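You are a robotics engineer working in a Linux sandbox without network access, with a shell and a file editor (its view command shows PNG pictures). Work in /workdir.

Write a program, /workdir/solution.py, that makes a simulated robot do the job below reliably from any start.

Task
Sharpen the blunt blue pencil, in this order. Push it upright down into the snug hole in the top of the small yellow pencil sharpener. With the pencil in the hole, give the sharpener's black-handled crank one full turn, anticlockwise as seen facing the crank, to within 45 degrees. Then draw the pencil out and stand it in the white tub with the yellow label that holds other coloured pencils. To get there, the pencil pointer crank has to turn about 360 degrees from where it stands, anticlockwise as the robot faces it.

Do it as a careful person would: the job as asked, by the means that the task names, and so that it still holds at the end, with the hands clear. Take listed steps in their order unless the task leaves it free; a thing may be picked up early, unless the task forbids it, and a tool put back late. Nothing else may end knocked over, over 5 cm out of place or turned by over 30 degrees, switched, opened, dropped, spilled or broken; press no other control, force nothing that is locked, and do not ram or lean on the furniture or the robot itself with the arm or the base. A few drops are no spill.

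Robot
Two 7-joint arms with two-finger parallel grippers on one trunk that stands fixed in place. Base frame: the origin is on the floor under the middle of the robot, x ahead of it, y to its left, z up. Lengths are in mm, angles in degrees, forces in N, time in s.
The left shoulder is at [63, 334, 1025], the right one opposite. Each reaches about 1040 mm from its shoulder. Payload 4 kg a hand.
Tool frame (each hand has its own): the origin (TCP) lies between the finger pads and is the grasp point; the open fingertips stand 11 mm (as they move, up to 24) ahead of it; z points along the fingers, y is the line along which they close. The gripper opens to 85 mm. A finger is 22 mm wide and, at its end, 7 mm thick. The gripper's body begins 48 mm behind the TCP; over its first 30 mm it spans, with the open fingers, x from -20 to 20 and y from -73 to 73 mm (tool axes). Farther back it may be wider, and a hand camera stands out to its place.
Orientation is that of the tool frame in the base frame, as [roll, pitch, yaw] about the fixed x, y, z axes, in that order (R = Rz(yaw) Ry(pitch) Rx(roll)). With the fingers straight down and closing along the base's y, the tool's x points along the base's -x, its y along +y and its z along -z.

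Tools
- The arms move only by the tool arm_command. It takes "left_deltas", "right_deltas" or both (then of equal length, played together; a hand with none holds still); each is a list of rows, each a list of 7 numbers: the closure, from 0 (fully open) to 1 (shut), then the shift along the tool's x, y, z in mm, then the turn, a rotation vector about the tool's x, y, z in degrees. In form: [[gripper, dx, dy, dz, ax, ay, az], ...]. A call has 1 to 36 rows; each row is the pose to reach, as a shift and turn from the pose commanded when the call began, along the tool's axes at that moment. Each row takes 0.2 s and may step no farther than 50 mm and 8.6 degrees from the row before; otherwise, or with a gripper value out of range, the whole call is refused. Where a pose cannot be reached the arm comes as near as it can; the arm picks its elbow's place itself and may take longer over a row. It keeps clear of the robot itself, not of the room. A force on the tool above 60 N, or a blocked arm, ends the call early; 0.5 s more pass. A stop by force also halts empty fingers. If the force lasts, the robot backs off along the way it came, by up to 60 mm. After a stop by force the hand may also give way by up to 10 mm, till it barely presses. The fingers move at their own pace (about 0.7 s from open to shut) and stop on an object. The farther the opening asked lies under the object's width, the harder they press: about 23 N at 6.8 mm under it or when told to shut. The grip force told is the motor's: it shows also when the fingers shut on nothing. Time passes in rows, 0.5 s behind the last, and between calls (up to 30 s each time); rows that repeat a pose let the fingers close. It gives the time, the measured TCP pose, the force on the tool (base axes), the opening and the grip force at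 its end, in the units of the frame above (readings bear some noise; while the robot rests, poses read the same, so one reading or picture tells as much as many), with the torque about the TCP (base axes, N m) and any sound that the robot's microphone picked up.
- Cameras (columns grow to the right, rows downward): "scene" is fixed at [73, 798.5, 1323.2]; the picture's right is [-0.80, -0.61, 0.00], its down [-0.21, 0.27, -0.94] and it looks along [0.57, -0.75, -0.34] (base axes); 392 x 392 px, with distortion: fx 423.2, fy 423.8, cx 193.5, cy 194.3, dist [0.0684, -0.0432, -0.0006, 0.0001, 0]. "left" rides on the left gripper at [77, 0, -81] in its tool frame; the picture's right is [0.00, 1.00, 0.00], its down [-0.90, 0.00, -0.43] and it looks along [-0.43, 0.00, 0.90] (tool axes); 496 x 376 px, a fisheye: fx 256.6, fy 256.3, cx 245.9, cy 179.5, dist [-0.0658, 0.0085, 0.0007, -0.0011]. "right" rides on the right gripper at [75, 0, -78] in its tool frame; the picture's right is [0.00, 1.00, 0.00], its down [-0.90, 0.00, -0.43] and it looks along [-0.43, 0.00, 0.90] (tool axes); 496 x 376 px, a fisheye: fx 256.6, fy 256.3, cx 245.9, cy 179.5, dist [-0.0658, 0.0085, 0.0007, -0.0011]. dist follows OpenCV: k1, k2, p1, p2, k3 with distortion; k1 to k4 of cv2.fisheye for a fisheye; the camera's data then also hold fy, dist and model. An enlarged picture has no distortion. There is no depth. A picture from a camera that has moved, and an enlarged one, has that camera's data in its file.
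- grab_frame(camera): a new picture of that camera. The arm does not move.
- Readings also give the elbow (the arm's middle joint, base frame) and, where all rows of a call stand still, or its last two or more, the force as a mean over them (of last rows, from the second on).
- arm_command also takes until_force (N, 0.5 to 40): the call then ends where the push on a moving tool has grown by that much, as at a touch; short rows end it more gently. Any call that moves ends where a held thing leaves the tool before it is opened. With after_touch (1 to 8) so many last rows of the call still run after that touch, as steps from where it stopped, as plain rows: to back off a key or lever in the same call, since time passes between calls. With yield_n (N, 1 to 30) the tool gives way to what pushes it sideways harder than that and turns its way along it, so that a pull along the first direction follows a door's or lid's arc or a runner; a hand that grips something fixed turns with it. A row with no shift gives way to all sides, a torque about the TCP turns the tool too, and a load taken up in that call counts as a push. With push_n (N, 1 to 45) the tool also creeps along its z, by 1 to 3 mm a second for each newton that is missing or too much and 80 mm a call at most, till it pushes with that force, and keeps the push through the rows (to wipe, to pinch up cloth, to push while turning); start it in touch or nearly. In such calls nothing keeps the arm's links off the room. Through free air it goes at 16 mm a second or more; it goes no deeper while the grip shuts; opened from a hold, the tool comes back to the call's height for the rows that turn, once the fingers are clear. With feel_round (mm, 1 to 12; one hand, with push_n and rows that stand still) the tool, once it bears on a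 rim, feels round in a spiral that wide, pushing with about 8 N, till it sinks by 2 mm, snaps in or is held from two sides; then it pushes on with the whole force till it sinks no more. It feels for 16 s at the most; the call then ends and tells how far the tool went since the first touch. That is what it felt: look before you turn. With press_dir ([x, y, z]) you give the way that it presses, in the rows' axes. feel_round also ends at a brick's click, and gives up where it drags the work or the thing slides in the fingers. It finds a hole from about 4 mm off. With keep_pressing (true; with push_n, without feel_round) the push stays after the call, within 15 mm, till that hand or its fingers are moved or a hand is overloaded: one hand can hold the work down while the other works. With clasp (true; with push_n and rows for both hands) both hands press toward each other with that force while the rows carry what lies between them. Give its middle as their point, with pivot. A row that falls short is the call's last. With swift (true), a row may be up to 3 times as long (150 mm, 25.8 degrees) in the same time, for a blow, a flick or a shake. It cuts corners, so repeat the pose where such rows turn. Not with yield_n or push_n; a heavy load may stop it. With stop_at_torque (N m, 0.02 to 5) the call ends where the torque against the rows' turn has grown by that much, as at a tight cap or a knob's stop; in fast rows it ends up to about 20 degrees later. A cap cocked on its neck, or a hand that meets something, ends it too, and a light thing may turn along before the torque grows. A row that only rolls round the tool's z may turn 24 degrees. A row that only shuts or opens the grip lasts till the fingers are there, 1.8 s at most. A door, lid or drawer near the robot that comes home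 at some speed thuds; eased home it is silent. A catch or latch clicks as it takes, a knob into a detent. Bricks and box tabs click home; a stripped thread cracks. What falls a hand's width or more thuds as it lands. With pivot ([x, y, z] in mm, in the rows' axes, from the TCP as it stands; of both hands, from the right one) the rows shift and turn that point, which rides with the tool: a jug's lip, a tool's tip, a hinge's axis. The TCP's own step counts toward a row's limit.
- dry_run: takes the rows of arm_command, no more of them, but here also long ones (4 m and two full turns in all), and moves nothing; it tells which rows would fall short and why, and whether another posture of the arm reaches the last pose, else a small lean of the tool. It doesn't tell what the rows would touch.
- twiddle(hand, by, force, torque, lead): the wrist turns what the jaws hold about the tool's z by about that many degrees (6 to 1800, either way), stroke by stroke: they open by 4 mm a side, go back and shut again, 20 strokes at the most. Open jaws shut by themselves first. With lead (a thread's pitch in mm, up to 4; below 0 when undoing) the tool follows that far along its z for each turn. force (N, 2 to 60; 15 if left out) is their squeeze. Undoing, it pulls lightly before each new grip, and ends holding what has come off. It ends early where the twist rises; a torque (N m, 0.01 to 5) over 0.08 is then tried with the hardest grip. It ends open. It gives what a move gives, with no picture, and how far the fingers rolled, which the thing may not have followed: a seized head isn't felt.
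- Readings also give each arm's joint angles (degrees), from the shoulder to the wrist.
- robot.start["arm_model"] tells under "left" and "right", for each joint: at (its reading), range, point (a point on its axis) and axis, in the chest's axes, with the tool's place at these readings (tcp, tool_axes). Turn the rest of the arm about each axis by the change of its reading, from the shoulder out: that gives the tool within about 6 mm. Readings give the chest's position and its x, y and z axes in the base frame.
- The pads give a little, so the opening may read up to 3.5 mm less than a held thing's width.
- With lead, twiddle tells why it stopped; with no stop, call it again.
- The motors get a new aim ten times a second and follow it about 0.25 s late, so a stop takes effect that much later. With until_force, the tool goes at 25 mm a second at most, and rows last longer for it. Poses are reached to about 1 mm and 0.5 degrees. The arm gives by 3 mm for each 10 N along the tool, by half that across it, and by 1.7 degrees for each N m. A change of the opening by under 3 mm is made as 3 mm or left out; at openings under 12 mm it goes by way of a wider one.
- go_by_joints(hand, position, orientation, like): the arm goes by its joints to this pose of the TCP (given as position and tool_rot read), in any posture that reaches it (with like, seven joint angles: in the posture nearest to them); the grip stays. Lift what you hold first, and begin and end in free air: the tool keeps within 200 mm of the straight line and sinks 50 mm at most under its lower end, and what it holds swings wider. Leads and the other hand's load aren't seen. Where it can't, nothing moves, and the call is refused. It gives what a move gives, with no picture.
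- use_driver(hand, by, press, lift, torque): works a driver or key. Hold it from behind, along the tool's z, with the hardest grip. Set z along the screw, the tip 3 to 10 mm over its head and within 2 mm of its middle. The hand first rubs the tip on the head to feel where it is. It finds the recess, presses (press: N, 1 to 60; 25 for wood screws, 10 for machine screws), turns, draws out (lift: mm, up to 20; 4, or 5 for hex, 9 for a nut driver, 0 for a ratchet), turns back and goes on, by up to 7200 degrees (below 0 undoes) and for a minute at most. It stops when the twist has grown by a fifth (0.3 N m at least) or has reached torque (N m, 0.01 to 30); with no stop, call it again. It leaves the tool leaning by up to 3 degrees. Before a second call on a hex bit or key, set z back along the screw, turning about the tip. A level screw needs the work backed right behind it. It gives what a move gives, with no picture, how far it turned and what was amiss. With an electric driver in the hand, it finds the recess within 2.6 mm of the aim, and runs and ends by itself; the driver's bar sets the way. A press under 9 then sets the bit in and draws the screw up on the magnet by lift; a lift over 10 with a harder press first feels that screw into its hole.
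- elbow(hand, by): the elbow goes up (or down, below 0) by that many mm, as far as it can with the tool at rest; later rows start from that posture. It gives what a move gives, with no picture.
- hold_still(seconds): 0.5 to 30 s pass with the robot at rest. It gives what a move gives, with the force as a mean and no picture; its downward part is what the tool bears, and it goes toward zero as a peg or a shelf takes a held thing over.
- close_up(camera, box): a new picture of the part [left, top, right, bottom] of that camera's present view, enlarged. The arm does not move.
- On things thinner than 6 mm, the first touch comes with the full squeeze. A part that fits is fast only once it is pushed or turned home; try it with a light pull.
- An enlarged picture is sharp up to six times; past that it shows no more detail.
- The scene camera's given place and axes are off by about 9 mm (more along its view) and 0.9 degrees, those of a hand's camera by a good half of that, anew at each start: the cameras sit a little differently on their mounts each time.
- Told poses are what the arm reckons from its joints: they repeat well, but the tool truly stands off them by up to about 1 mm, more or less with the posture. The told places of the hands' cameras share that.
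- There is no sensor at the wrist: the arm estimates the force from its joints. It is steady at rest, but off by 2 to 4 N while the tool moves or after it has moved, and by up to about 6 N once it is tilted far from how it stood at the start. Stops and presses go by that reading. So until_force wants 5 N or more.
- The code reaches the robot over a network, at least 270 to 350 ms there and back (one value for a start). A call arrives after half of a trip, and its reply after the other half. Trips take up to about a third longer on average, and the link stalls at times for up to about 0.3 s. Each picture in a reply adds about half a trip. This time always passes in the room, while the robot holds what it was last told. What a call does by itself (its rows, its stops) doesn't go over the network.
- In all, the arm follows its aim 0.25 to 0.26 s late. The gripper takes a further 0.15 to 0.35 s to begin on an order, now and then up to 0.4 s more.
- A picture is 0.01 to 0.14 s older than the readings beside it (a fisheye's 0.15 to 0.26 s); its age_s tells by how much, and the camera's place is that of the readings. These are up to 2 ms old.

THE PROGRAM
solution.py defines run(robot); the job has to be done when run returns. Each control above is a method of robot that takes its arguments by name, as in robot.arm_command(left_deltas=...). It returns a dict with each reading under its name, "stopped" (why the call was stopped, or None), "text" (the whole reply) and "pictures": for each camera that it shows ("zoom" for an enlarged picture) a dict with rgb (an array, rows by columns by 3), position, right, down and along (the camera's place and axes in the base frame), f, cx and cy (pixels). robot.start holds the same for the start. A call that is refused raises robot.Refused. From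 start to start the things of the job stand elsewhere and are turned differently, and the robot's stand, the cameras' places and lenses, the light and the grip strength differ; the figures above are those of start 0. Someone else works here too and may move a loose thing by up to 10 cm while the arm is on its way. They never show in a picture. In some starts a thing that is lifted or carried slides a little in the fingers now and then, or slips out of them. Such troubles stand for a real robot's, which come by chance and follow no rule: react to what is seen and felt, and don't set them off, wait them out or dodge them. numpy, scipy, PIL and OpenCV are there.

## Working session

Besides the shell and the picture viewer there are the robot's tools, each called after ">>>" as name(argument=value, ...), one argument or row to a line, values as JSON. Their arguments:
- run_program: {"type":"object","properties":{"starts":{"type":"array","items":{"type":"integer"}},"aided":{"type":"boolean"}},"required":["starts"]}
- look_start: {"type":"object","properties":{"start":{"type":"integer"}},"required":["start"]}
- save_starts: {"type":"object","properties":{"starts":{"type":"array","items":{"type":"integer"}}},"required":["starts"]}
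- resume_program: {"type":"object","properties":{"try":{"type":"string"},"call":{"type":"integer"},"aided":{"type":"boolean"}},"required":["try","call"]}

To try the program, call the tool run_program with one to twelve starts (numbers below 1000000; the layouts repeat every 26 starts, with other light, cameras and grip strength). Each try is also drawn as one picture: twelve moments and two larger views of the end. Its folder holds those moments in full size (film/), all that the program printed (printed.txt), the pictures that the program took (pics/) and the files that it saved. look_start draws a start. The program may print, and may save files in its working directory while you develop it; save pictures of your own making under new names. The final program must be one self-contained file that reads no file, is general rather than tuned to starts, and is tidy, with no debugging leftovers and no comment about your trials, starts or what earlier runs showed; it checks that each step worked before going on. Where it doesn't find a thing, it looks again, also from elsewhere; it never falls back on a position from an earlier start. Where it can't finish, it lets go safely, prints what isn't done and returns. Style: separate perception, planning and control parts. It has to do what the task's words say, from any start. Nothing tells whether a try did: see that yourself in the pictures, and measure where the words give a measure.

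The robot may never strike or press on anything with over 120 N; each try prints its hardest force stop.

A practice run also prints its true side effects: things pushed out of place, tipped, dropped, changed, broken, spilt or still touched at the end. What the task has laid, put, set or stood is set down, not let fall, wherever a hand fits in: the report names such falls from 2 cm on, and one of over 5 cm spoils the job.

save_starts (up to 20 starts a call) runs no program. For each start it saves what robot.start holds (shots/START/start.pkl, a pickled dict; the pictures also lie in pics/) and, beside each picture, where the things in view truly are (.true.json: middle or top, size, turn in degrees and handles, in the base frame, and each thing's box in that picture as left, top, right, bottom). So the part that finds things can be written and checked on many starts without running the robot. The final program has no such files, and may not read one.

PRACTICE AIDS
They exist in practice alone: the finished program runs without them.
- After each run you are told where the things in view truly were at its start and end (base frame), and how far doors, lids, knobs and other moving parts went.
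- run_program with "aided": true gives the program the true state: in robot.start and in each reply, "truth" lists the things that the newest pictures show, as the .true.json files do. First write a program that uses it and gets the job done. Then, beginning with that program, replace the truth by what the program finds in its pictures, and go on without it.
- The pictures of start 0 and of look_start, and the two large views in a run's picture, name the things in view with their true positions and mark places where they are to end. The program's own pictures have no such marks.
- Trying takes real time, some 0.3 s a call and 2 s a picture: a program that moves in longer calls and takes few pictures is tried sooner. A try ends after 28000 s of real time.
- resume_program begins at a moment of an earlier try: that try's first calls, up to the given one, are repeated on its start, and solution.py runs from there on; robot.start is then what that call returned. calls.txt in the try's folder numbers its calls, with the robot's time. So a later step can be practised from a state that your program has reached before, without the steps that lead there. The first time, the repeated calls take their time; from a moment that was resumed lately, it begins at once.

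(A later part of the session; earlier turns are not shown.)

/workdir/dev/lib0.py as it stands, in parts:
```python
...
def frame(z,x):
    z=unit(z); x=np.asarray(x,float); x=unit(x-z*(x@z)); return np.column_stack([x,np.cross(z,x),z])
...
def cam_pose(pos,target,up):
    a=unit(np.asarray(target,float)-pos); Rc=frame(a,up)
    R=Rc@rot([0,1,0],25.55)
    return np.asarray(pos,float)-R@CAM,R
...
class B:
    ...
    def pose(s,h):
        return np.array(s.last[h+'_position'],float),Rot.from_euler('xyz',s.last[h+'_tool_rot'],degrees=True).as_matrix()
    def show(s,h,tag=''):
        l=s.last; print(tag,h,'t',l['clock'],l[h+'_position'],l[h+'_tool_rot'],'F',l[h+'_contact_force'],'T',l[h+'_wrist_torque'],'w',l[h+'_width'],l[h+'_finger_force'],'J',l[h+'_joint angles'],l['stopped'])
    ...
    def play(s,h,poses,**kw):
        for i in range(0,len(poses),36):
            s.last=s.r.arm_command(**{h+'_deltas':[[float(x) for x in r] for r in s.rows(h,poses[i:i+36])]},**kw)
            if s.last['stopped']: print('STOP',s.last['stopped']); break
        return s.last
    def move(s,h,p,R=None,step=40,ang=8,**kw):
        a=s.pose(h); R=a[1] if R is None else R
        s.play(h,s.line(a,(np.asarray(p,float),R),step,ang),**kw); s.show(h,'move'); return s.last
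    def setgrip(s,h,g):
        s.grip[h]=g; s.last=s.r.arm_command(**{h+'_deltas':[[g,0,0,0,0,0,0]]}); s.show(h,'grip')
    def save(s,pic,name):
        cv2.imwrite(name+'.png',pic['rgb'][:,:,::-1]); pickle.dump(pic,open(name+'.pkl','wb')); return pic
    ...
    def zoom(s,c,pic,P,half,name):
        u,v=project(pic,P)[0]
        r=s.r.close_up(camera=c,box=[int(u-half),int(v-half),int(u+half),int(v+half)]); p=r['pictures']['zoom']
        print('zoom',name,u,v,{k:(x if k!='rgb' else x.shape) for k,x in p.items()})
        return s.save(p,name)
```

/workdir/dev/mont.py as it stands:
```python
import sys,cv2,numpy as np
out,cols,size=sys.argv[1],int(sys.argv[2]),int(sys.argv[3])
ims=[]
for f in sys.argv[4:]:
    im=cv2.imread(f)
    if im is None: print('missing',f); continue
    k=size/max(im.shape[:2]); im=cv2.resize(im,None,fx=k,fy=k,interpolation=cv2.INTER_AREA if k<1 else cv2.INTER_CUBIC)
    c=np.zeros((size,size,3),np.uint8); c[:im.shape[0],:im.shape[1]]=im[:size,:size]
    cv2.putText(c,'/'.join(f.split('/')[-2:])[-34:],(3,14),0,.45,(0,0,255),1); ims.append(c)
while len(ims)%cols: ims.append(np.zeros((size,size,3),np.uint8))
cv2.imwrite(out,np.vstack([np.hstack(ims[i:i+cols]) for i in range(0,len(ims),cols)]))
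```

View /workdir/pics/m.jpg

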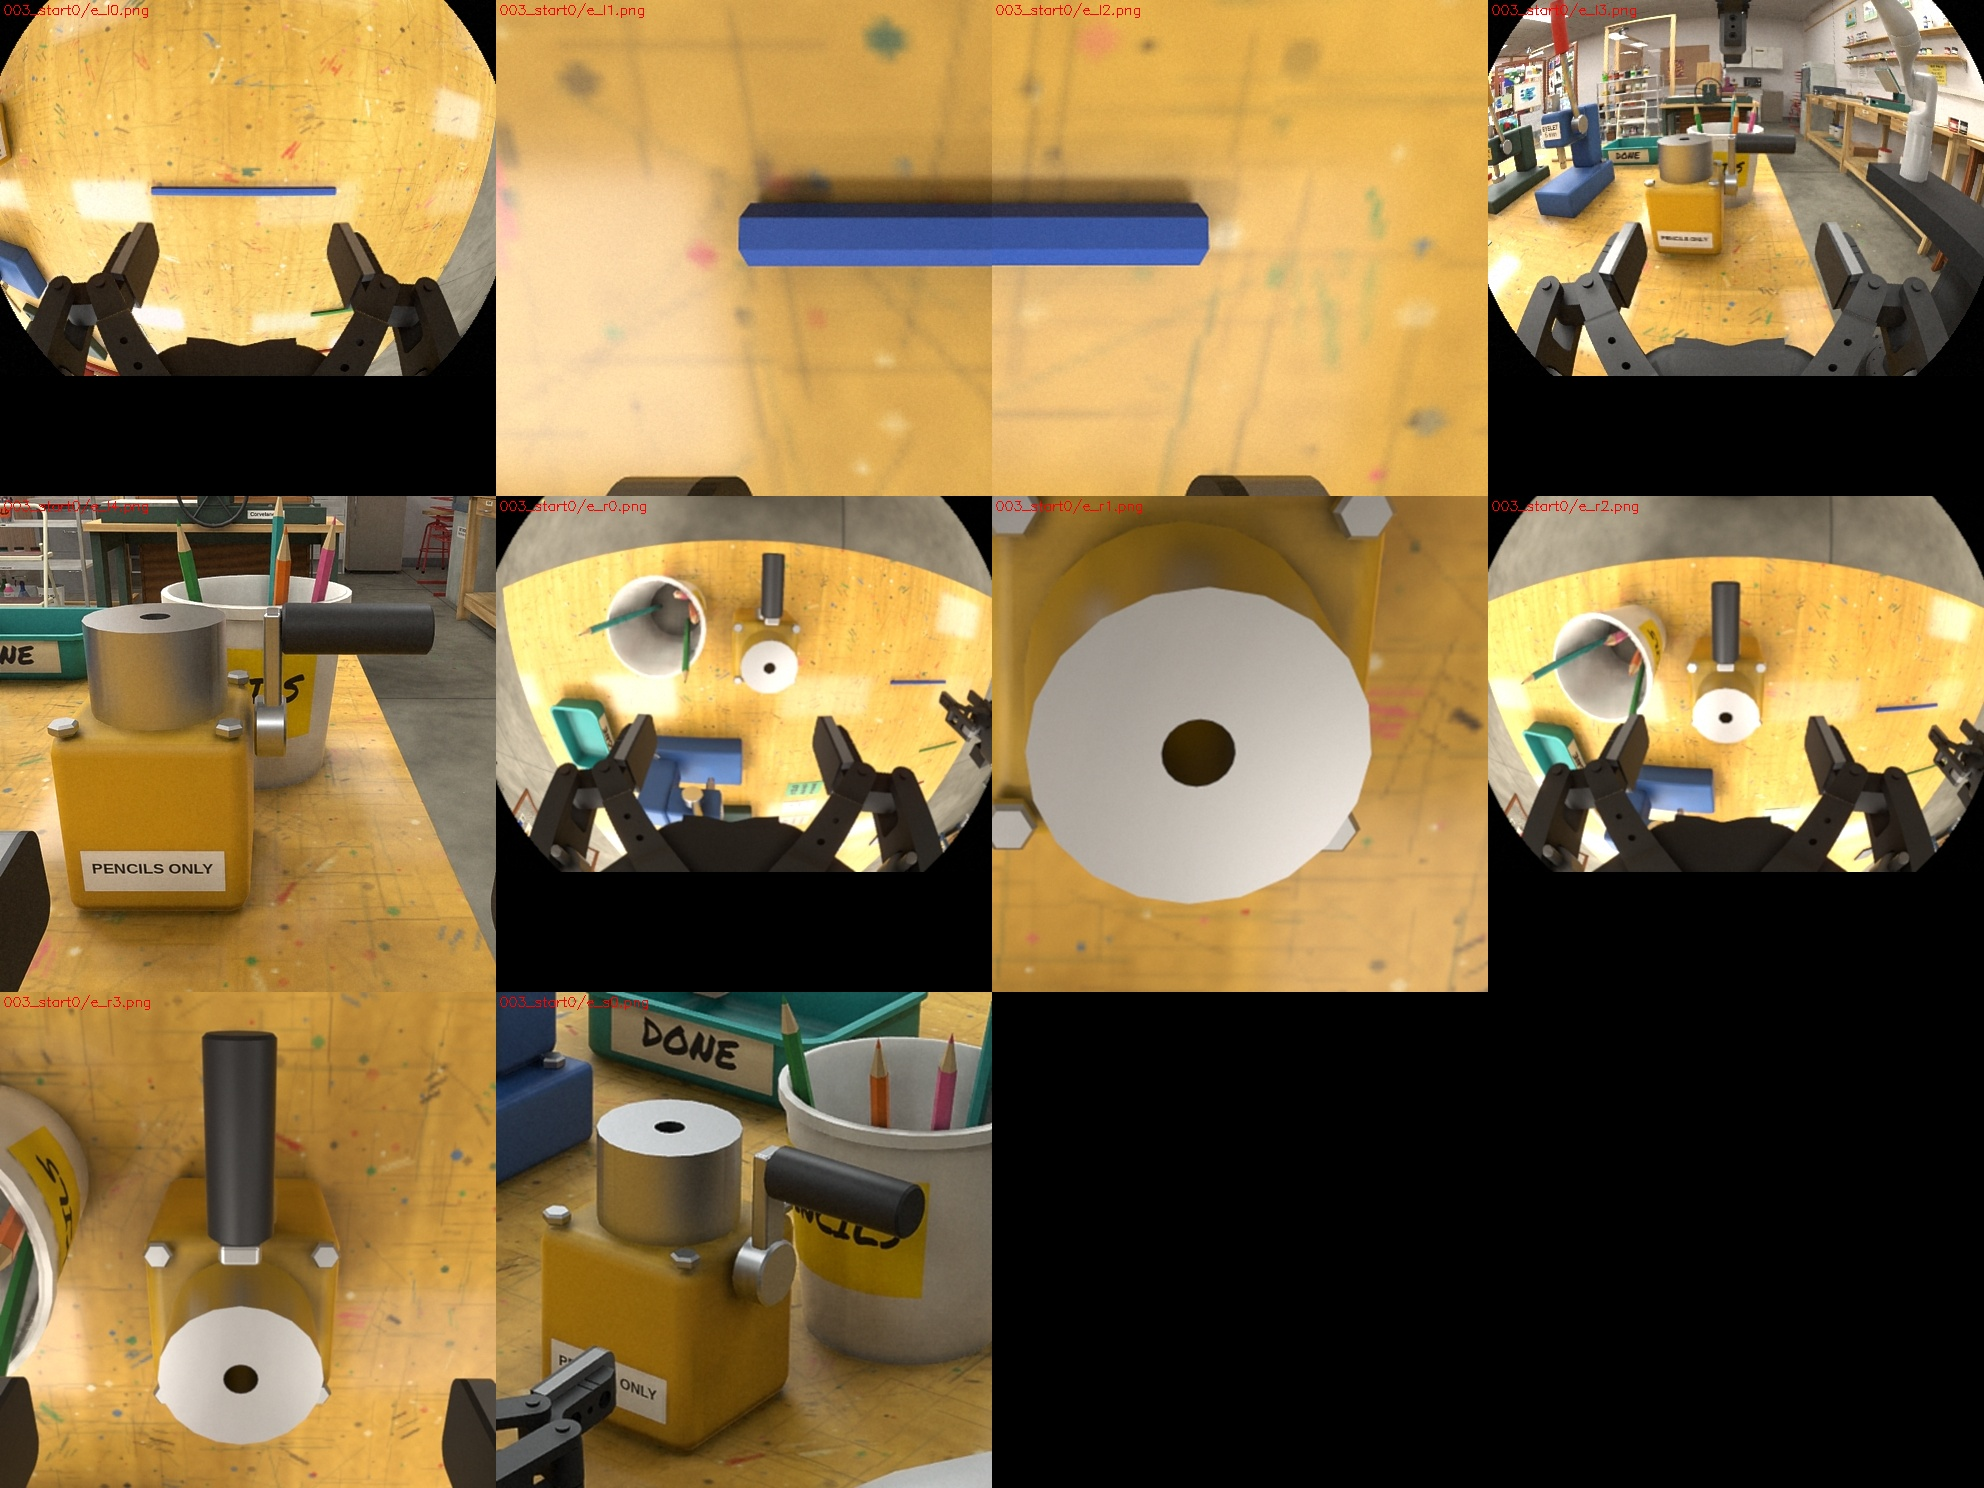

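```bash
cd /workdir/dev && cat > e2.py <<'E'
def tr(b,name='blunt pencil'):
    for t in b.last.get('truth',[]):
        if t['name']==name: print('   TRUE',{k:v for k,v in t.items() if k!='box'})
def gt(b,c,name):
    r=b.r.grab_frame(camera=c); b.last=r; tr(b); return b.save(r['pictures'][c],name)
def run(robot):
    b=B(robot)
    Rp=frame([0,0,-1],[0,-1,0])
    b.move('left',[700,335,950],Rp)
    b.move('left',[750,200,850],Rp)
    b.move('left',[750,330,850],Rp)
    p=gt(b,'left','e_l0')
    b.zoom('left',p,[750,420,783],30,'e_l1')
    b.move('left',[750,310,850],Rp)
    b.move('left',[750,500,850],Rp)
    p=gt(b,'left','e_l1b')
    b.zoom('left',p,[750,420,783],30,'e_l1c')
    b.setgrip('left',0.7)
    b.move('left',[750,305,815],Rp)
    b.move('left',[750,305,790],Rp,step=2,until_force=6)
    p0,_=b.pose('left')
    b.move('left',p0+[0,0,2.5],Rp)
    p=gt(b,'left','e_l2')
    b.setgrip('left',1.0)
    b.move('left',[750,305,900],Rp)
    p=gt(b,'left','e_l3')
    b.move('left',[750,250,1000],Rp)
    Ru=frame([0,-1,0],[0,0,1])
    b.move('left',[670,100,1040],Ru)
    p=gt(b,'left','e_l4')
    b.move('left',[670,0,1025],Ru)
    p=gt(b,'left','e_l5')
    b.move('right',*cam_pose([470,0,1040],[670,0,930],[0,0,-1]))
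    p=gt(b,'right','e_r0')
    b.zoom('right',p,[670,0,915],50,'e_r1')
    b.move('right',*cam_pose([560,-170,1060],[670,0,930],[0,0,-1]))
    p=gt(b,'right','e_r2')
    b.zoom('right',p,[670,0,915],50,'e_r3')
    print(b.last['left_elbow'],b.last['right_elbow'])
E
cat lib0.py e2.py > ../solution.py
```

```text
(no output)
```

>>> run_program(
  starts=[0],
  aided=true,
)

```text
start 0: the program crashed; ended at 8 s after 5 calls; force stops 0; side effects: none; picture: runs/004_start0/film.png
truly, at the start (base frame, mm): blunt pencil middle [750.0, 335.0, 783.0], turned -180.0 degrees; pencil pointer hole top [670.0, 0.0, 865.0], turned -180.0 degrees; pencil pointer crank middle [598.0, 0.0, 887.0], turned to 0.0 degrees (shut 0.0, open 360.0); colored pencil middle [600.0, -95.0, 863.0], turned -133.0 degrees; colored pencil middle [618.0, -84.0, 861.0], turned -164.0 degrees; colored pencil middle [620.0, -166.0, 868.0], turned -14.0 degrees; colored pencil middle [659.0, -94.0, 863.0], turned 137.0 degrees
truly, at the end (base frame, mm): blunt pencil middle [750.0, 335.0, 783.0], turned -180.0 degrees; pencil pointer hole top [670.0, 0.0, 865.0], turned -180.0 degrees; pencil pointer crank middle [598.0, 0.0, 887.0], turned to 0.0 degrees (shut 0.0, open 360.0); blunt pencil middle [950.0, 515.0, 783.0], turned -180.0 degrees; price tag middle [1030.0, 120.0, 781.0], turned 178.0 degrees; blunt pencil middle [1100.0, 455.0, 783.0], turned -180.0 degrees; colored pencil middle [600.0, -95.0, 863.0], turned -133.0 degrees; price tag middle [1105.0, 120.0, 781.0], turned -179.0 degrees; colored pencil middle [618.0, -84.0, 861.0], turned -164.0 degrees; colored pencil middle [620.0, -166.0, 868.0], turned -14.0 degrees; colored pencil middle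 [659.0, -94.0, 863.0], turned 137.0 degrees; eyelet press ram middle [910.0, -80.0, 914.0], slid to -0.0 (shut 0.0, open 20.0); eyelet press lever middle [874.0, -61.0, 1026.0], turned to -0.0 degrees (shut 0.0, open 65.0)
truly, parts that move: pencil pointer crank turns from 0 (shut) to 360 (open) degrees: 0 at the start, 0 to 0 on the way, 0 at the end; eyelet press lever turns from 0 (shut) to 65 (open) degrees: -0 at the start, -0 to -0 on the way, -0 at the end; eyelet press ram slides from 0 (shut) to 20 (open) mm: -0 at the start, -0 to -0 on the way, -0 at the end
move left t 3.1 [700.6, 335.5, 950.3] [179.8, 0.0, -89.8] F [-1.6, -1.7, -1.6] T [0.24, -0.3, 0.0] w 85.1 0.0 J [7.0, 51.9, 22.6, 44.4, -17.6, 86.4, 98.4] None
move left t 4.9 [749.9, 199.0, 849.2] [-180.0, 0.2, -90.0] F [-1.4, 0.4, -1.0] T [-0.01, -0.13, -0.03] w 85.1 0.1 J [15.3, 67.8, 22.2, 27.8, -20.3, 86.3, 84.8] None
move left t 6.5 [749.8, 329.8, 851.0] [-179.8, -0.3, -90.2] F [-1.0, -0.3, -0.2] T [0.02, -0.18, -0.21] w 85.1 0.0 J [5.8, 64.6, 23.2, 35.3, -21.3, 82.4, 97.7] None
   TRUE {'name': 'blunt pencil', 'centre': [750.0, 335.0, 783.0], 'size': [8.0, 7.0, 170.0], 'yaw': -180.0, 'tilt': 90, 'foot_top_z': [780.0, 787.0]}
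   TRUE {'name': 'blunt pencil', 'centre': [950.0, 515.0, 783.0], 'size': [8.0, 7.0, 170.0], 'yaw': -180.0, 'tilt': 90, 'foot_top_z': [780.0, 787.0]}
   TRUE {'name': 'blunt pencil', 'centre': [1100.0, 455.0, 783.0], 'size': [8.0, 7.0, 170.0], 'yaw': -180.0, 'tilt': 90, 'foot_top_z': [780.0, 787.0]}
zoom e_l1 246.41950704365627 280.7070681000103 {'position': array([749.9, 253. , 931.8]), 'right': array([-1.0e+00,  8.0e-04, -2.9e-03]), 'down': array([-4.000e-04,  9.036e-01,  4.285e-01]), 'along': array([ 0.003 ,  0.4285, -0.9036]), 'f': 1708.8, 'cx': 246.9, 'cy': -485.1, 'age_s': 0.185, 'rgb': (496, 496, 3)}
Traceback (most recent call last):
  File "solution.py", line 71, in run
    b.move('left',[750,310,850],Rp)
    ~~~~~~^^^^^^^^^^^^^^^^^^^^^^^^^
  File "solution.py", line 45, in move
    a=s.pose(h); R=a[1] if R is None else R
  File "solution.py", line 29, in pose
    return np.array(s.last[h+'_position'],float),Rot.from_euler('xyz',s.last[h+'_tool_rot'],degrees=True).as_matrix()
                    ~~~~~~^^^^^^^^^^^^^^^
KeyError: 'left_position'
```

```bash
cd /workdir/dev && python3 - <<'E'
s=open('e2.py').read()
s=s.replace("b.last=r; tr(b);","tr(r);").replace("for t in b.last.get('truth',[]):","for t in b.get('truth',[]):").replace("if t['name']==name:","if t['name']==name and t['centre'][0]<900:")
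open('e2.py','w').write(s)
E
cat lib0.py e2.py > ../solution.py
```

```text
(no output)
```

>>> run_program(
  starts=[0],
  aided=true,
)

```text
start 0: the program ran to its end; ended at 41 s after 28 calls; force stops 0; side effects: blunt pencil is still touched; picture: runs/005_start0/film.png
truly, at the start (base frame, mm): blunt pencil middle [750.0, 335.0, 783.0], turned -180.0 degrees; pencil pointer hole top [670.0, 0.0, 865.0], turned -180.0 degrees; pencil pointer crank middle [598.0, 0.0, 887.0], turned to 0.0 degrees (shut 0.0, open 360.0); colored pencil middle [600.0, -95.0, 863.0], turned -133.0 degrees; colored pencil middle [618.0, -84.0, 861.0], turned -164.0 degrees; colored pencil middle [620.0, -166.0, 868.0], turned -14.0 degrees; colored pencil middle [659.0, -94.0, 863.0], turned 137.0 degrees
truly, at the end (base frame, mm): blunt pencil middle [669.0, -22.0, 995.0], turned -173.0 degrees; pencil pointer hole top [670.0, 0.0, 865.0], turned -180.0 degrees; pencil pointer crank middle [598.0, 0.0, 887.0], turned to 0.0 degrees (shut 0.0, open 360.0); table pencils top [630.0, -124.0, 784.0], turned 167.0 degrees; colored pencil middle [600.0, -95.0, 863.0], turned -133.0 degrees; colored pencil middle [618.0, -84.0, 861.0], turned -164.0 degrees; colored pencil middle [659.0, -94.0, 863.0], turned 137.0 degrees; colored pencil middle [620.0, -166.0, 868.0], turned -14.0 degrees; pencil tub middle [630.0, -124.0, 838.0], turned 167.0 degrees; eyelet press lever middle [874.0, -61.0, 1026.0], turned to -0.0 degrees (shut 0.0, open 65.0); eyelet press ram middle [910.0, -80.0, 914.0], slid to -0.0 (shut 0.0, open 20.0); finished tray middle [870.0, -350.0, 802.0], turned -180.0 degrees
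truly, parts that move: pencil pointer crank turns from 0 (shut) to 360 (open) degrees: 0 at the start, 0 to 0 on the way, 0 at the end; eyelet press lever turns from 0 (shut) to 65 (open) degrees: -0 at the start, -0 to -0 on the way, -0 at the end; eyelet press ram slides from 0 (shut) to 20 (open) mm: -0 at the start, -0 to -0 on the way, -0 at the end
4] T [-0.33, 0.03, -0.01] w 8.0 22.9 J [7.9, 66.9, 21.1, 38.5, -19.9, 76.8, 95.3] None
move left t 25.6 [749.9, 305.7, 900.4] [-179.9, 0.0, -89.9] F [0.7, -0.5, -0.8] T [0.18, 0.08, -0.05] w 8.0 23.0 J [6.3, 63.3, 20.6, 28.3, -18.3, 89.9, 93.2] None
   TRUE {'name': 'blunt pencil', 'centre': [750.0, 336.0, 879.0], 'size': [8.0, 7.0, 170.0], 'yaw': -180.0, 'tilt': 90, 'foot_top_z': [875.0, 883.0]}
move left t 28.1 [749.4, 269.2, 964.2] [-179.9, 0.0, -89.9] F [-2.3, 0.1, -2.2] T [0.0, -0.38, -0.16] w 8.0 23.0 J [5.4, 69.0, 22.9, 2.2, -22.6, 108.9, 85.4] None
move left t 31.4 [670.4, 101.1, 1040.2] [-41.4, -89.9, 131.7] F [-1.1, 2.9, -3.3] T [-0.23, 0.15, 0.0] w 8.0 22.6 J [-15.8, 62.1, -17.7, 67.0, -73.4, 86.2, 126.5] None
   TRUE {'name': 'blunt pencil', 'centre': [670.0, 79.0, 1010.0], 'size': [8.0, 7.0, 170.0], 'yaw': -174.0, 'tilt': 180, 'foot_top_z': [925.0, 1095.0]}
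move left t 33.3 [668.7, -0.8, 1025.1] [-174.5, -90.0, -95.7] F [-2.5, 4.6, -2.0] T [-0.05, 0.07, 0.38] w 8.0 23.0 J [-7.7, 63.5, -20.6, 68.2, -76.9, 77.1, 128.9] None
   TRUE {'name': 'blunt pencil', 'centre': [669.0, -22.0, 995.0], 'size': [8.0, 7.0, 170.0], 'yaw': -174.0, 'tilt': 180, 'foot_top_z': [910.0, 1080.0]}
move right t 36.1 [578.8, -0.1, 1019.6] [179.9, 35.4, 179.8] F [-2.7, -3.9, -1.0] T [0.34, -0.36, 0.56] w 85.1 0.1 J [45.9, 26.4, 2.8, 88.0, 33.4, 43.7, 116.2] None
   TRUE {'name': 'blunt pencil', 'centre': [669.0, -22.0, 995.0], 'size': [8.0, 7.0, 170.0], 'yaw': -174.0, 'tilt': 180, 'foot_top_z': [910.0, 1080.0]}
zoom e_r1 243.9080009850563 165.91200588178975 {'position': array([ 470.7,    1.7, 1039.5]), 'right': array([8.e-04, 1.e+00, 8.e-04]), 'down': array([ 0.4835, -0.0012,  0.8754]), 'along': array([ 8.754e-01, -3.000e-04, -4.835e-01]), 'f': 1219.6, 'cx': 262.7, 'cy': 321.8, 'age_s': 0.196, 'rgb': (496, 496, 3)}
move right t 39.8 [618.1, -80.6, 1032.4] [-179.8, 31.9, -122.7] F [-4.2, -0.6, -1.5] T [0.14, -0.35, 0.03] w 85.1 0.0 J [-24.5, 60.2, -96.0, 82.0, 63.5, 67.4, 175.5] None
   TRUE {'name': 'blunt pencil', 'centre': [669.0, -22.0, 995.0], 'size': [8.0, 7.0, 170.0], 'yaw': -173.0, 'tilt': 180, 'foot_top_z': [910.0, 1080.0]}
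zoom e_r3 244.354046374506 165.49575813331268 {'position': array([ 559.5, -166.9, 1058.8]), 'right': array([-0.8405,  0.5418, -0.0047]), 'down': array([0.2888, 0.4554, 0.8421]), 'along': array([ 0.4583,  0.7064, -0.5394]), 'f': 1219.6, 'cx': 257.4, 'cy': 321.5, 'age_s': 0.196, 'rgb': (496, 496, 3)}
[431.1, 385.9, 1214.9] [384.0, -490.9, 1239.0]
```

```bash
cd /workdir; grep -v '^zoom' runs/005_start0/printed.txt | sed -n 5,16p; python3 dev/mont.py pics/m.jpg 4 400 $(find runs/005_start0 -name 'e_*.png' | sort) runs/005_start0/film/11*
```

```text
move left t 10.1 [749.9, 311.4, 849.4] [179.8, 0.3, -90.0] F [-0.2, -1.0, -0.9] T [0.26, 0.08, 0.01] w 85.1 0.1 J [7.5, 65.2, 23.5, 34.2, -21.0, 83.3, 95.5] None
move left t 12.1 [748.7, 498.9, 849.3] [180.0, -0.1, -90.0] F [-1.8, 0.3, -1.9] T [-0.01, -0.24, -0.04] w 85.1 0.1 J [-10.3, 69.9, 20.8, 22.7, -19.6, 88.8, 108.2] None
   TRUE {'name': 'blunt pencil', 'centre': [750.0, 335.0, 783.0], 'size': [8.0, 7.0, 170.0], 'yaw': -180.0, 'tilt': 90, 'foot_top_z': [780.0, 787.0]}
grip left t 14.8 [749.2, 498.3, 850.0] [-179.9, 0.0, -90.0] F [0.8, -0.3, -1.1] T [0.04, 0.17, -0.02] w 25.1 0.2 J [-10.3, 69.8, 20.9, 22.8, -19.6, 88.7, 108.2] None
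move left t 17.3 [750.5, 307.1, 816.7] [-179.9, 0.0, -90.0] F [0.1, -0.7, -2.6] T [0.14, 0.02, -0.1] w 25.1 0.0 J [7.7, 66.2, 21.5, 37.8, -20.0, 78.2, 95.5] None
STOP stopped in row 10 (left hand): the force on the tool changed by as much as was asked; the commanded pose now lies on the row's line, as far along as the tool got
move left t 20.2 [750.8, 306.0, 803.6] [180.0, 0.0, -90.0] F [-0.7, -1.0, 1.8] T [0.07, -0.06, 0.08] w 25.1 0.2 J [7.8, 67.1, 21.1, 38.1, -19.9, 76.9, 95.4] stopped in row 10 (left hand): the force on the tool changed by as much as was asked; the commanded pose now lies on the row's line, as far along as the tool got
move left t 22.0 [750.1, 304.4, 805.7] [-179.9, 0.0, -90.0] F [-0.5, 1.1, -0.5] T [-0.25, -0.05, -0.01] w 25.1 0.0 J [7.9, 66.8, 21.1, 38.4, -19.9, 76.9, 95.3] None
   TRUE {'name': 'blunt pencil', 'centre': [750.0, 335.0, 783.0], 'size': [8.0, 7.0, 170.0], 'yaw': -180.0, 'tilt': 90, 'foot_top_z': [780.0, 787.0]}
grip left t 24.0 [750.5, 304.8, 805.2] [-179.9, 0.0, -90.0] F [-0.1, 1.0, 0.4] T [-0.33, 0.03, -0.01] w 8.0 22.9 J [7.9, 66.9, 21.1, 38.5, -19.9, 76.8, 95.3] None
move left t 25.6 [749.9, 305.7, 900.4] [-179.9, 0.0, -89.9] F [0.7, -0.5, -0.8] T [0.18, 0.08, -0.05] w 8.0 23.0 J [6.3, 63.3, 20.6, 28.3, -18.3, 89.9, 93.2] None
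   TRUE {'name': 'blunt pencil', 'centre': [750.0, 336.0, 879.0], 'size': [8.0, 7.0, 170.0], 'yaw': -180.0, 'tilt': 90, 'foot_top_z': [875.0, 883.0]}
```

View /workdir/pics/m.jpg

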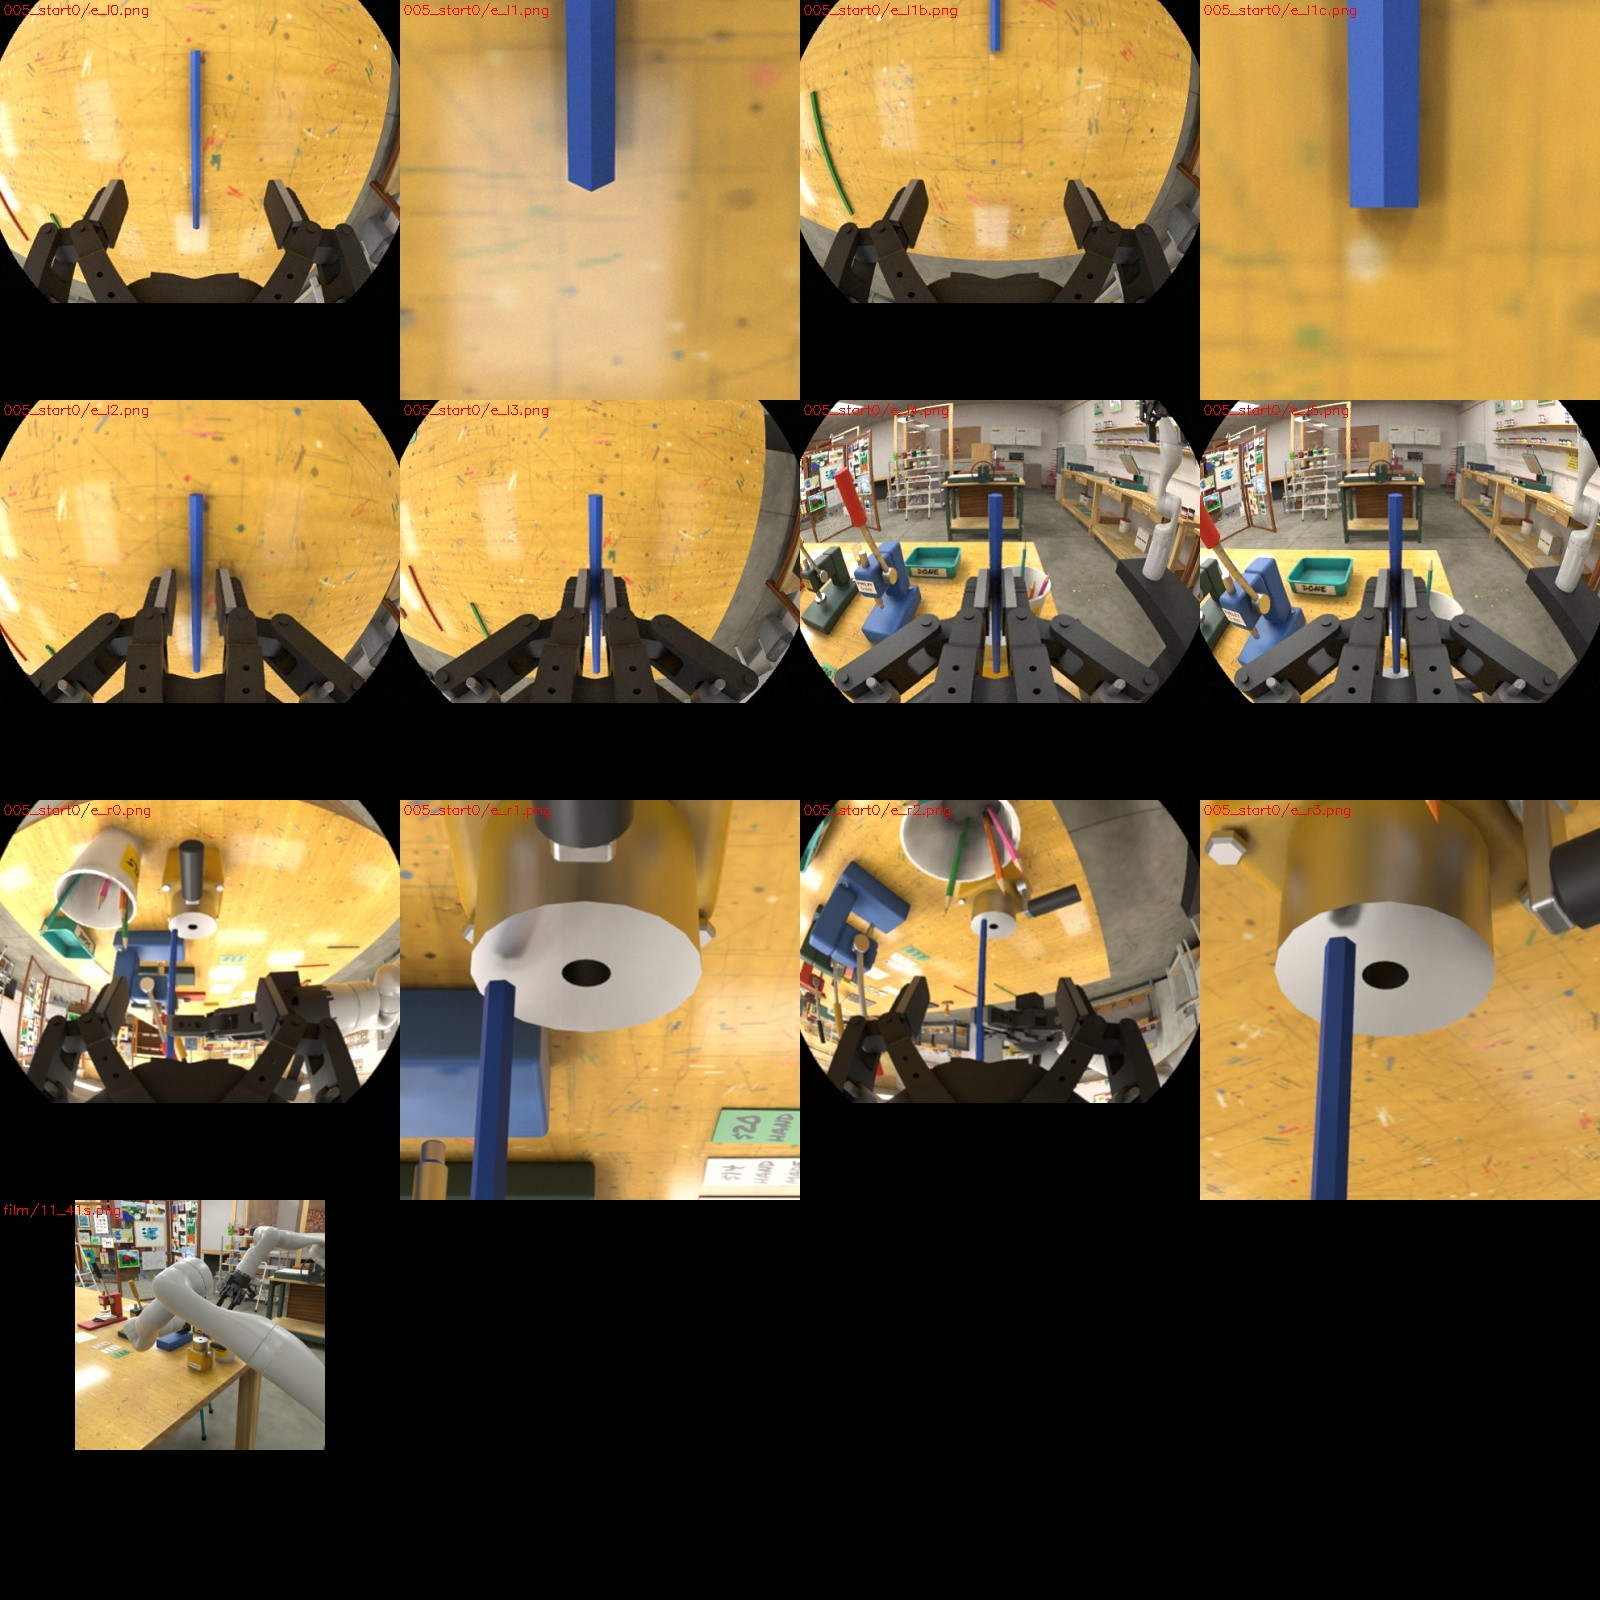

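```bash
cd /workdir/dev && tail -3 ../runs/005_start0/calls.txt; cat > e3.py <<'E'
def tr(b,names=('blunt pencil','pencil pointer crank')):
    for t in b.get('truth',[]):
        if t['name'] in names and t['centre'][0]<900: print('   TRUE',{k:v for k,v in t.items() if k in('centre','tilt','yaw','now','handles','foot_top_z')})
def gt(b,c,name):
    r=b.r.grab_frame(camera=c); tr(r); return b.save(r['pictures'][c],name)
def run(robot):
    b=B(robot); b.last=robot.hold_still(seconds=0.5); b.grip['left']=1.0
    Ru=frame([0,-1,0],[0,0,1])
    b.move('left',[670,21.3,1022],Ru)
    b.move('left',[670,21.3,1020],Ru)
    p=gt(b,'right','e_r0')
    b.zoom('right',p,[670,0,915],50,'e_r1')
    b.move('left',[670,21.3,970],Ru,step=2,until_force=6)
    p=gt(b,'right','e_r2')
    b.last=robot.hold_still(seconds=0.5); b.show('left')
    b.setgrip('left',0.6)
    b.move('left',b.pose('left')[0]+[0,150,0])
    p=gt(b,'right','e_r3')
    b.zoom('right',p,[670,0,960],80,'e_r4')
    b.move('right',*cam_pose([450,0,1100],[670,0,930],[0,0,-1]))
    t=np.radians(40); Rc=frame([np.cos(t),0,-np.sin(t)],[0,0,-1])
    Rc=frame([np.cos(t),0,-np.sin(t)],[0,0,1])
    b.setgrip('right',0.5)
    b.move('right',[480,0,1000],frame([np.cos(t),0,-np.sin(t)],[0,1,0]))
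    b.move('right',[480,0,1000],Rc)
    z=Rc[:,2]; H=np.array([578,0,900.])
    b.move('right',H-60*z,Rc)
    b.move('right',H-6*z,Rc)
    p=gt(b,'right','e_r5')
    b.setgrip('right',1.0)
    p=gt(b,'right','e_r6')
    P0=H-6*z-[0,0,45]
    for a0 in range(0,360,30):
        ps=[(P0+45*np.array([0,np.sin(np.radians(a)),np.cos(np.radians(a))]),Rc) for a in np.arange(a0+5,a0+31,5)]
        b.play('right',ps); b.show('right',str(a0+30))
        if b.last['stopped']: break
        if a0%90==60: gt(b,'right','e_c%03d'%a0)
    b.setgrip('right',0.5)
    b.move('right',H-80*z,Rc)
    gt(b,'right','e_r7')
E
cat lib0.py e3.py > ../solution.py
```

```text
26 39.8 s arm_command
27 40.1 s grab_frame
28 40.6 s close_up
```

>>> resume_program(
  try="runs/005_start0",
  call=28,
  aided=true,
)

```text
start 0: the program ran to its end; ended at 102 s after 40 calls; force stops 0; side effects: none; picture: runs/006_start0/film.png
truly, at the start (base frame, mm): blunt pencil middle [750.0, 335.0, 783.0], turned -180.0 degrees; pencil pointer hole top [670.0, 0.0, 865.0], turned -180.0 degrees; pencil pointer crank middle [598.0, 0.0, 887.0], turned to 0.0 degrees (shut 0.0, open 360.0); colored pencil middle [600.0, -95.0, 863.0], turned -133.0 degrees; colored pencil middle [618.0, -84.0, 861.0], turned -164.0 degrees; colored pencil middle [620.0, -166.0, 868.0], turned -14.0 degrees; colored pencil middle [659.0, -94.0, 863.0], turned 137.0 degrees
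truly, at the end (base frame, mm): blunt pencil middle [670.0, 0.0, 950.0], turned -154.0 degrees; pencil pointer hole top [670.0, 0.0, 865.0], turned -180.0 degrees; pencil pointer crank middle [598.0, 5.0, 887.0], turned to 369.3 degrees (shut 0.0, open 360.0); colored pencil middle [600.0, -95.0, 863.0], turned -133.0 degrees; colored pencil middle [618.0, -84.0, 861.0], turned -164.0 degrees; colored pencil middle [659.0, -94.0, 863.0], turned 137.0 degrees; pencil tub middle [630.0, -124.0, 838.0], turned 167.0 degrees; colored pencil middle [620.0, -166.0, 868.0], turned -14.0 degrees; eyelet press lever middle [874.0, -61.0, 1026.0], turned to -0.0 degrees (shut 0.0, open 65.0); eyelet press ram middle [910.0, -80.0, 914.0], slid to -0.0 (shut 0.0, open 20.0); price tag middle [1030.0, 120.0, 781.0], turned 178.0 degrees
truly, parts that move: pencil pointer crank turns from 0 (shut) to 360 (open) degrees: 0 at the start, 0 to 369.3 on the way, 369.3 at the end; eyelet press lever turns from 0 (shut) to 65 (open) degrees: -0 at the start, -0 to -0 on the way, -0 at the end; eyelet press ram slides from 0 (shut) to 20 (open) mm: -0 at the start, -0 to -0 on the way, -0 at the end
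22.7 J [46.3, 48.0, -10.3, 103.6, 101.5, 45.1, -140.3] None
150 right t 82.6 [574.1, 28.6, 818.8] [-179.2, -50.0, -0.3] F [-0.4, -1.2, 3.3] T [-0.01, -0.49, 0.25] w 21.3 22.5 J [45.3, 49.5, -10.1, 105.6, 106.1, 44.8, -145.2] None
180 right t 84.6 [572.6, 5.8, 807.6] [179.4, -49.7, 0.8] F [6.3, 9.1, -2.1] T [-0.41, -0.32, 0.05] w 21.3 22.9 J [43.7, 49.9, -9.9, 108.8, 110.3, 45.2, -148.8] None
   TRUE {'centre': [670.0, 0.0, 950.0], 'yaw': -154.0, 'tilt': 180, 'foot_top_z': [865.0, 1035.0]}
   TRUE {'centre': [598.0, 5.0, 823.0], 'handles': [[580.0, 6.0, 810.0]], 'now': 171.8}
210 right t 87.1 [571.9, -26.1, 820.2] [-179.8, -49.6, 0.0] F [-0.2, 2.8, -1.1] T [-0.03, -0.31, 0.33] w 21.7 22.7 J [40.3, 46.9, -10.2, 113.8, 114.8, 44.6, -152.0] None
240 right t 89.1 [571.5, -39.4, 836.1] [-179.8, -49.8, 0.2] F [-4.4, 2.9, -2.1] T [-0.25, -0.36, 0.5] w 21.7 22.4 J [38.9, 44.2, -10.4, 115.9, 115.5, 43.8, -151.5] None
270 right t 91.1 [571.7, -45.3, 856.9] [179.3, -49.7, 0.3] F [-6.5, -0.1, -1.7] T [-0.05, -0.18, 0.53] w 21.7 22.7 J [39.6, 41.0, -9.1, 115.9, 111.3, 42.0, -147.2] None
   TRUE {'centre': [670.0, 0.0, 950.0], 'yaw': -154.0, 'tilt': 180, 'foot_top_z': [865.0, 1035.0]}
   TRUE {'centre': [598.0, -32.0, 851.0], 'handles': [[580.0, -45.0, 849.0]], 'now': 262.6}
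300 right t 93.6 [571.9, -43.9, 879.8] [179.8, -49.7, -0.2] F [-10.0, -6.7, -1.6] T [-0.15, -0.22, 0.5] w 22.0 22.6 J [39.6, 37.9, -9.1, 115.1, 106.9, 40.4, -142.2] None
330 right t 95.6 [574.0, -28.8, 905.1] [179.6, -50.5, -0.2] F [-15.9, -14.1, 4.3] T [-0.38, -0.32, 0.31] w 21.7 22.9 J [41.1, 36.0, -9.4, 112.2, 100.2, 41.0, -135.3] None
360 right t 97.5 [576.9, 6.1, 906.3] [-179.2, -50.8, -0.5] F [-3.9, -6.5, 2.7] T [0.11, -0.38, 0.48] w 21.7 22.2 J [43.1, 37.9, -10.3, 107.6, 96.8, 42.2, -132.3] None
   TRUE {'centre': [670.0, 0.0, 950.0], 'yaw': -154.0, 'tilt': 180, 'foot_top_z': [865.0, 1035.0]}
   TRUE {'centre': [598.0, 5.0, 887.0], 'handles': [[580.0, 7.0, 899.0]], 'now': 369.2}
grip right t 100.0 [576.9, 6.2, 906.3] [-179.3, -50.8, -0.5] F [-2.1, -3.5, -1.4] T [0.29, -0.24, 0.64] w 42.6 0.1 J [43.2, 37.9, -10.3, 107.6, 96.7, 42.2, -132.3] None
move right t 101.2 [517.1, 1.2, 949.0] [-179.0, -49.7, -0.2] F [-1.7, -0.8, -2.8] T [0.1, -0.45, 0.22] w 42.6 0.0 J [45.8, 29.2, -13.6, 112.9, 87.9, 45.0, -127.2] None
   TRUE {'centre': [670.0, 0.0, 950.0], 'yaw': -154.0, 'tilt': 180, 'foot_top_z': [865.0, 1035.0]}
   TRUE {'centre': [598.0, 5.0, 887.0], 'handles': [[580.0, 7.0, 899.0]], 'now': 369.3}
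```

```bash
cd /workdir; grep -v '^zoom' runs/006_start0/printed.txt | head -36 | cut -c1-175; python3 dev/mont.py pics/m.jpg 4 400 $(find runs/006_start0 -name 'e_*.png' | sort)
```

```text
move left t 43.0 [670.2, 20.7, 1022.3] [157.8, -90.0, -68.0] F [-1.9, 3.5, -3.1] T [-0.24, 0.01, 0.18] w 8.0 22.7 J [-9.5, 63.8, -20.2, 67.7, -75.7, 78.9, 128.7] None
move left t 44.1 [669.8, 21.5, 1019.8] [2.6, -90.0, 87.6] F [-1.1, 2.6, -3.7] T [-0.38, 0.04, 0.17] w 8.0 22.8 J [-9.7, 63.8, -20.3, 68.5, -76.0, 78.5, 129.4] None
   TRUE {'centre': [670.0, 0.0, 990.0], 'yaw': -173.0, 'tilt': 180, 'foot_top_z': [905.0, 1075.0]}
   TRUE {'centre': [598.0, 0.0, 887.0], 'handles': [[580.0, 0.0, 900.0]], 'now': 0.0}
STOP stopped in row 24 (left hand): the force on the tool changed by as much as was asked; the commanded pose now lies on the row's line, as far along as the tool got
move left t 50.5 [669.9, 21.2, 979.9] [-7.7, -89.9, 97.5] F [-0.3, 0.4, -0.6] T [-0.12, 0.18, 0.01] w 6.8 23.5 J [-8.9, 67.8, -18.9, 67.4, -76.2, 79.4, 132.6] stopped in row 2
   TRUE {'centre': [670.0, -1.0, 950.0], 'yaw': -154.0, 'tilt': 179, 'foot_top_z': [865.0, 1035.0]}
   TRUE {'centre': [598.0, 0.0, 887.0], 'handles': [[580.0, 0.0, 900.0]], 'now': 0.0}
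 left t 52.3 [670.0, 21.4, 979.9] [-175.1, -90.0, -95.1] F [-0.5, 0.6, -0.8] T [-0.07, 0.2, 0.02] w 6.8 23.0 J [-8.9, 67.8, -18.8, 67.4, -76.2, 79.4, 132.5] None
grip left t 53.9 [670.0, 21.4, 979.9] [-175.4, -90.0, -94.8] F [-0.3, 0.7, -1.2] T [-0.08, 0.19, 0.01] w 33.8 0.1 J [-8.9, 67.8, -18.8, 67.4, -76.2, 79.4, 132.5] None
move left t 55.5 [668.9, 171.4, 979.6] [-152.2, -90.0, -118.0] F [-0.8, 2.7, -4.6] T [-0.56, 0.14, 0.03] w 33.8 0.1 J [-20.6, 69.1, -15.2, 62.4, -69.5, 92.7, 129.3] None
   TRUE {'centre': [670.0, 0.0, 950.0], 'yaw': -154.0, 'tilt': 180, 'foot_top_z': [865.0, 1035.0]}
   TRUE {'centre': [598.0, 0.0, 887.0], 'handles': [[580.0, 0.0, 900.0]], 'now': 0.0}
move right t 58.8 [554.5, -0.4, 1063.2] [-179.8, 26.8, 179.9] F [-1.6, -0.3, -1.7] T [-0.17, -0.25, 0.21] w 85.1 0.1 J [8.0, 41.0, -69.6, 75.8, 64.0, 81.0, 103.9] None
grip right t 60.4 [553.7, 0.4, 1063.2] [-179.8, 26.9, -179.9] F [-1.7, -0.5, -1.2] T [-0.09, -0.19, 0.21] w 42.6 0.0 J [8.0, 40.9, -69.7, 75.9, 64.0, 80.9, 104.0] None
move right t 63.6 [479.6, -0.0, 999.4] [129.9, -0.2, 89.9] F [-4.3, -2.6, -0.3] T [0.32, -0.34, 0.58] w 42.6 0.2 J [43.4, 23.1, -23.2, 112.4, 79.0, 53.1, -29.5] None
move right t 66.8 [480.6, -0.4, 999.9] [-179.6, -49.9, -0.4] F [-3.3, -1.3, -3.0] T [0.09, -0.56, 0.35] w 42.6 0.0 J [47.5, 22.2, -17.3, 112.5, 77.3, 50.4, -118.4] None
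move right t 68.2 [532.3, -0.5, 939.1] [-179.9, -49.9, -0.1] F [-2.5, -0.9, -2.0] T [0.01, -0.46, 0.33] w 42.6 0.0 J [44.9, 31.4, -13.1, 111.6, 89.4, 44.9, -127.7] None
move right t 69.6 [572.5, 0.2, 903.4] [179.4, -49.8, 0.5] F [-3.0, -2.4, -2.2] T [0.19, -0.44, 0.49] w 42.6 0.0 J [42.5, 37.6, -10.9, 108.1, 95.5, 42.2, -130.7] None
   TRUE {'centre': [670.0, 0.0, 950.0], 'yaw': -154.0, 'tilt': 180, 'foot_top_z': [865.0, 1035.0]}
   TRUE {'centre': [598.0, 0.0, 887.0], 'handles': [[580.0, 0.0, 900.0]], 'now': 0.0}
grip right t 71.7 [572.9, 0.2, 903.8] [179.4, -49.9, 0.5] F [-2.6, -2.7, -2.6] T [0.25, -0.63, 0.5] w 22.0 22.5 J [42.5, 37.6, -10.9, 108.1, 95.5, 42.2, -130.7] None
   TRUE {'centre': [670.0, 0.0, 950.0], 'yaw': -154.0, 'tilt': 180, 'foot_top_z': [865.0, 1035.0]}
   TRUE {'centre': [598.0, 1.0, 887.0], 'handles': [[580.0, 1.0, 900.0]], 'now': 1.5}
30 right t 74.2 [573.2, 17.5, 899.2] [178.9, -50.1, 0.5] F [-5.9, -9.4, 2.3] T [-0.12, -0.47, 0.51] w 21.7 22.8 J [44.2, 39.6, -11.2, 105.2, 93.4, 44.0, -129.3] None
60 right t 76.2 [573.4, 39.4, 880.2] [-180.0, -49.9, -0.1] F [-5.4, -9.7, 1.3] T [-0.06, -0.33, 0.37] w 21.3 22.4 J [45.6, 42.9, -11.3, 102.6, 94.0, 44.6, -131.1] None
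90 right t 78.2 [574.0, 44.2, 861.2] [179.9, -50.2, -0.1] F [-7.2, -11.1, 3.8] T [-0.2, -0.42, 0.21] w 21.7 23.0 J [46.4, 45.5, -10.9, 102.2, 96.3, 45.1, -134.3] None
   TRUE {'centre': [670.0, 0.0, 950.0], 'yaw': -154.0, 'tilt': 180, 'foot_top_z': [865.0, 1035.0]}
   TRUE {'centre': [598.0, 32.0, 856.0], 'handles': [[580.0, 45.0, 856.0]], 'now': 88.8}
120 right t 80.6 [574.3, 40.1, 838.5] [-179.5, -50.4, -0.2] F [-6.0, -10.8, 7.0] T [-0.13, -0.4, 0.43] w 21.3 22.7 J [46.3, 48.0, -10.3, 103.6, 101.5, 45.1, -140.3] None
150 right t 82.6 [574.1, 28.6, 818.8] [-179.2, -50.0, -0.3] F [-0.4, -1.2, 3.3] T [-0.01, -0.49, 0.25] w 21.3 22.5 J [45.3, 49.5, -10.1, 105.6, 106.1, 44.8, -145.2] None
180 right t 84.6 [572.6, 5.8, 807.6] [179.4, -49.7, 0.8] F [6.3, 9.1, -2.1] T [-0.41, -0.32, 0.05] w 21.3 22.9 J [43.7, 49.9, -9.9, 108.8, 110.3, 45.2, -148.8] None
   TRUE {'centre': [670.0, 0.0, 950.0], 'yaw': -154.0, 'tilt': 180, 'foot_top_z': [865.0, 1035.0]}
   TRUE {'centre': [598.0, 5.0, 823.0], 'handles': [[580.0, 6.0, 810.0]], 'now': 171.8}
210 right t 87.1 [571.9, -26.1, 820.2] [-179.8, -49.6, 0.0] F [-0.2, 2.8, -1.1] T [-0.03, -0.31, 0.33] w 21.7 22.7 J [40.3, 46.9, -10.2, 113.8, 114.8, 44.6, -152.0] None
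240 right t 89.1 [571.5, -39.4, 836.1] [-179.8, -49.8, 0.2] F [-4.4, 2.9, -2.1] T [-0.25, -0.36, 0.5] w 21.7 22.4 J [38.9, 44.2, -10.4, 115.9, 115.5, 43.8, -151.5] None
```

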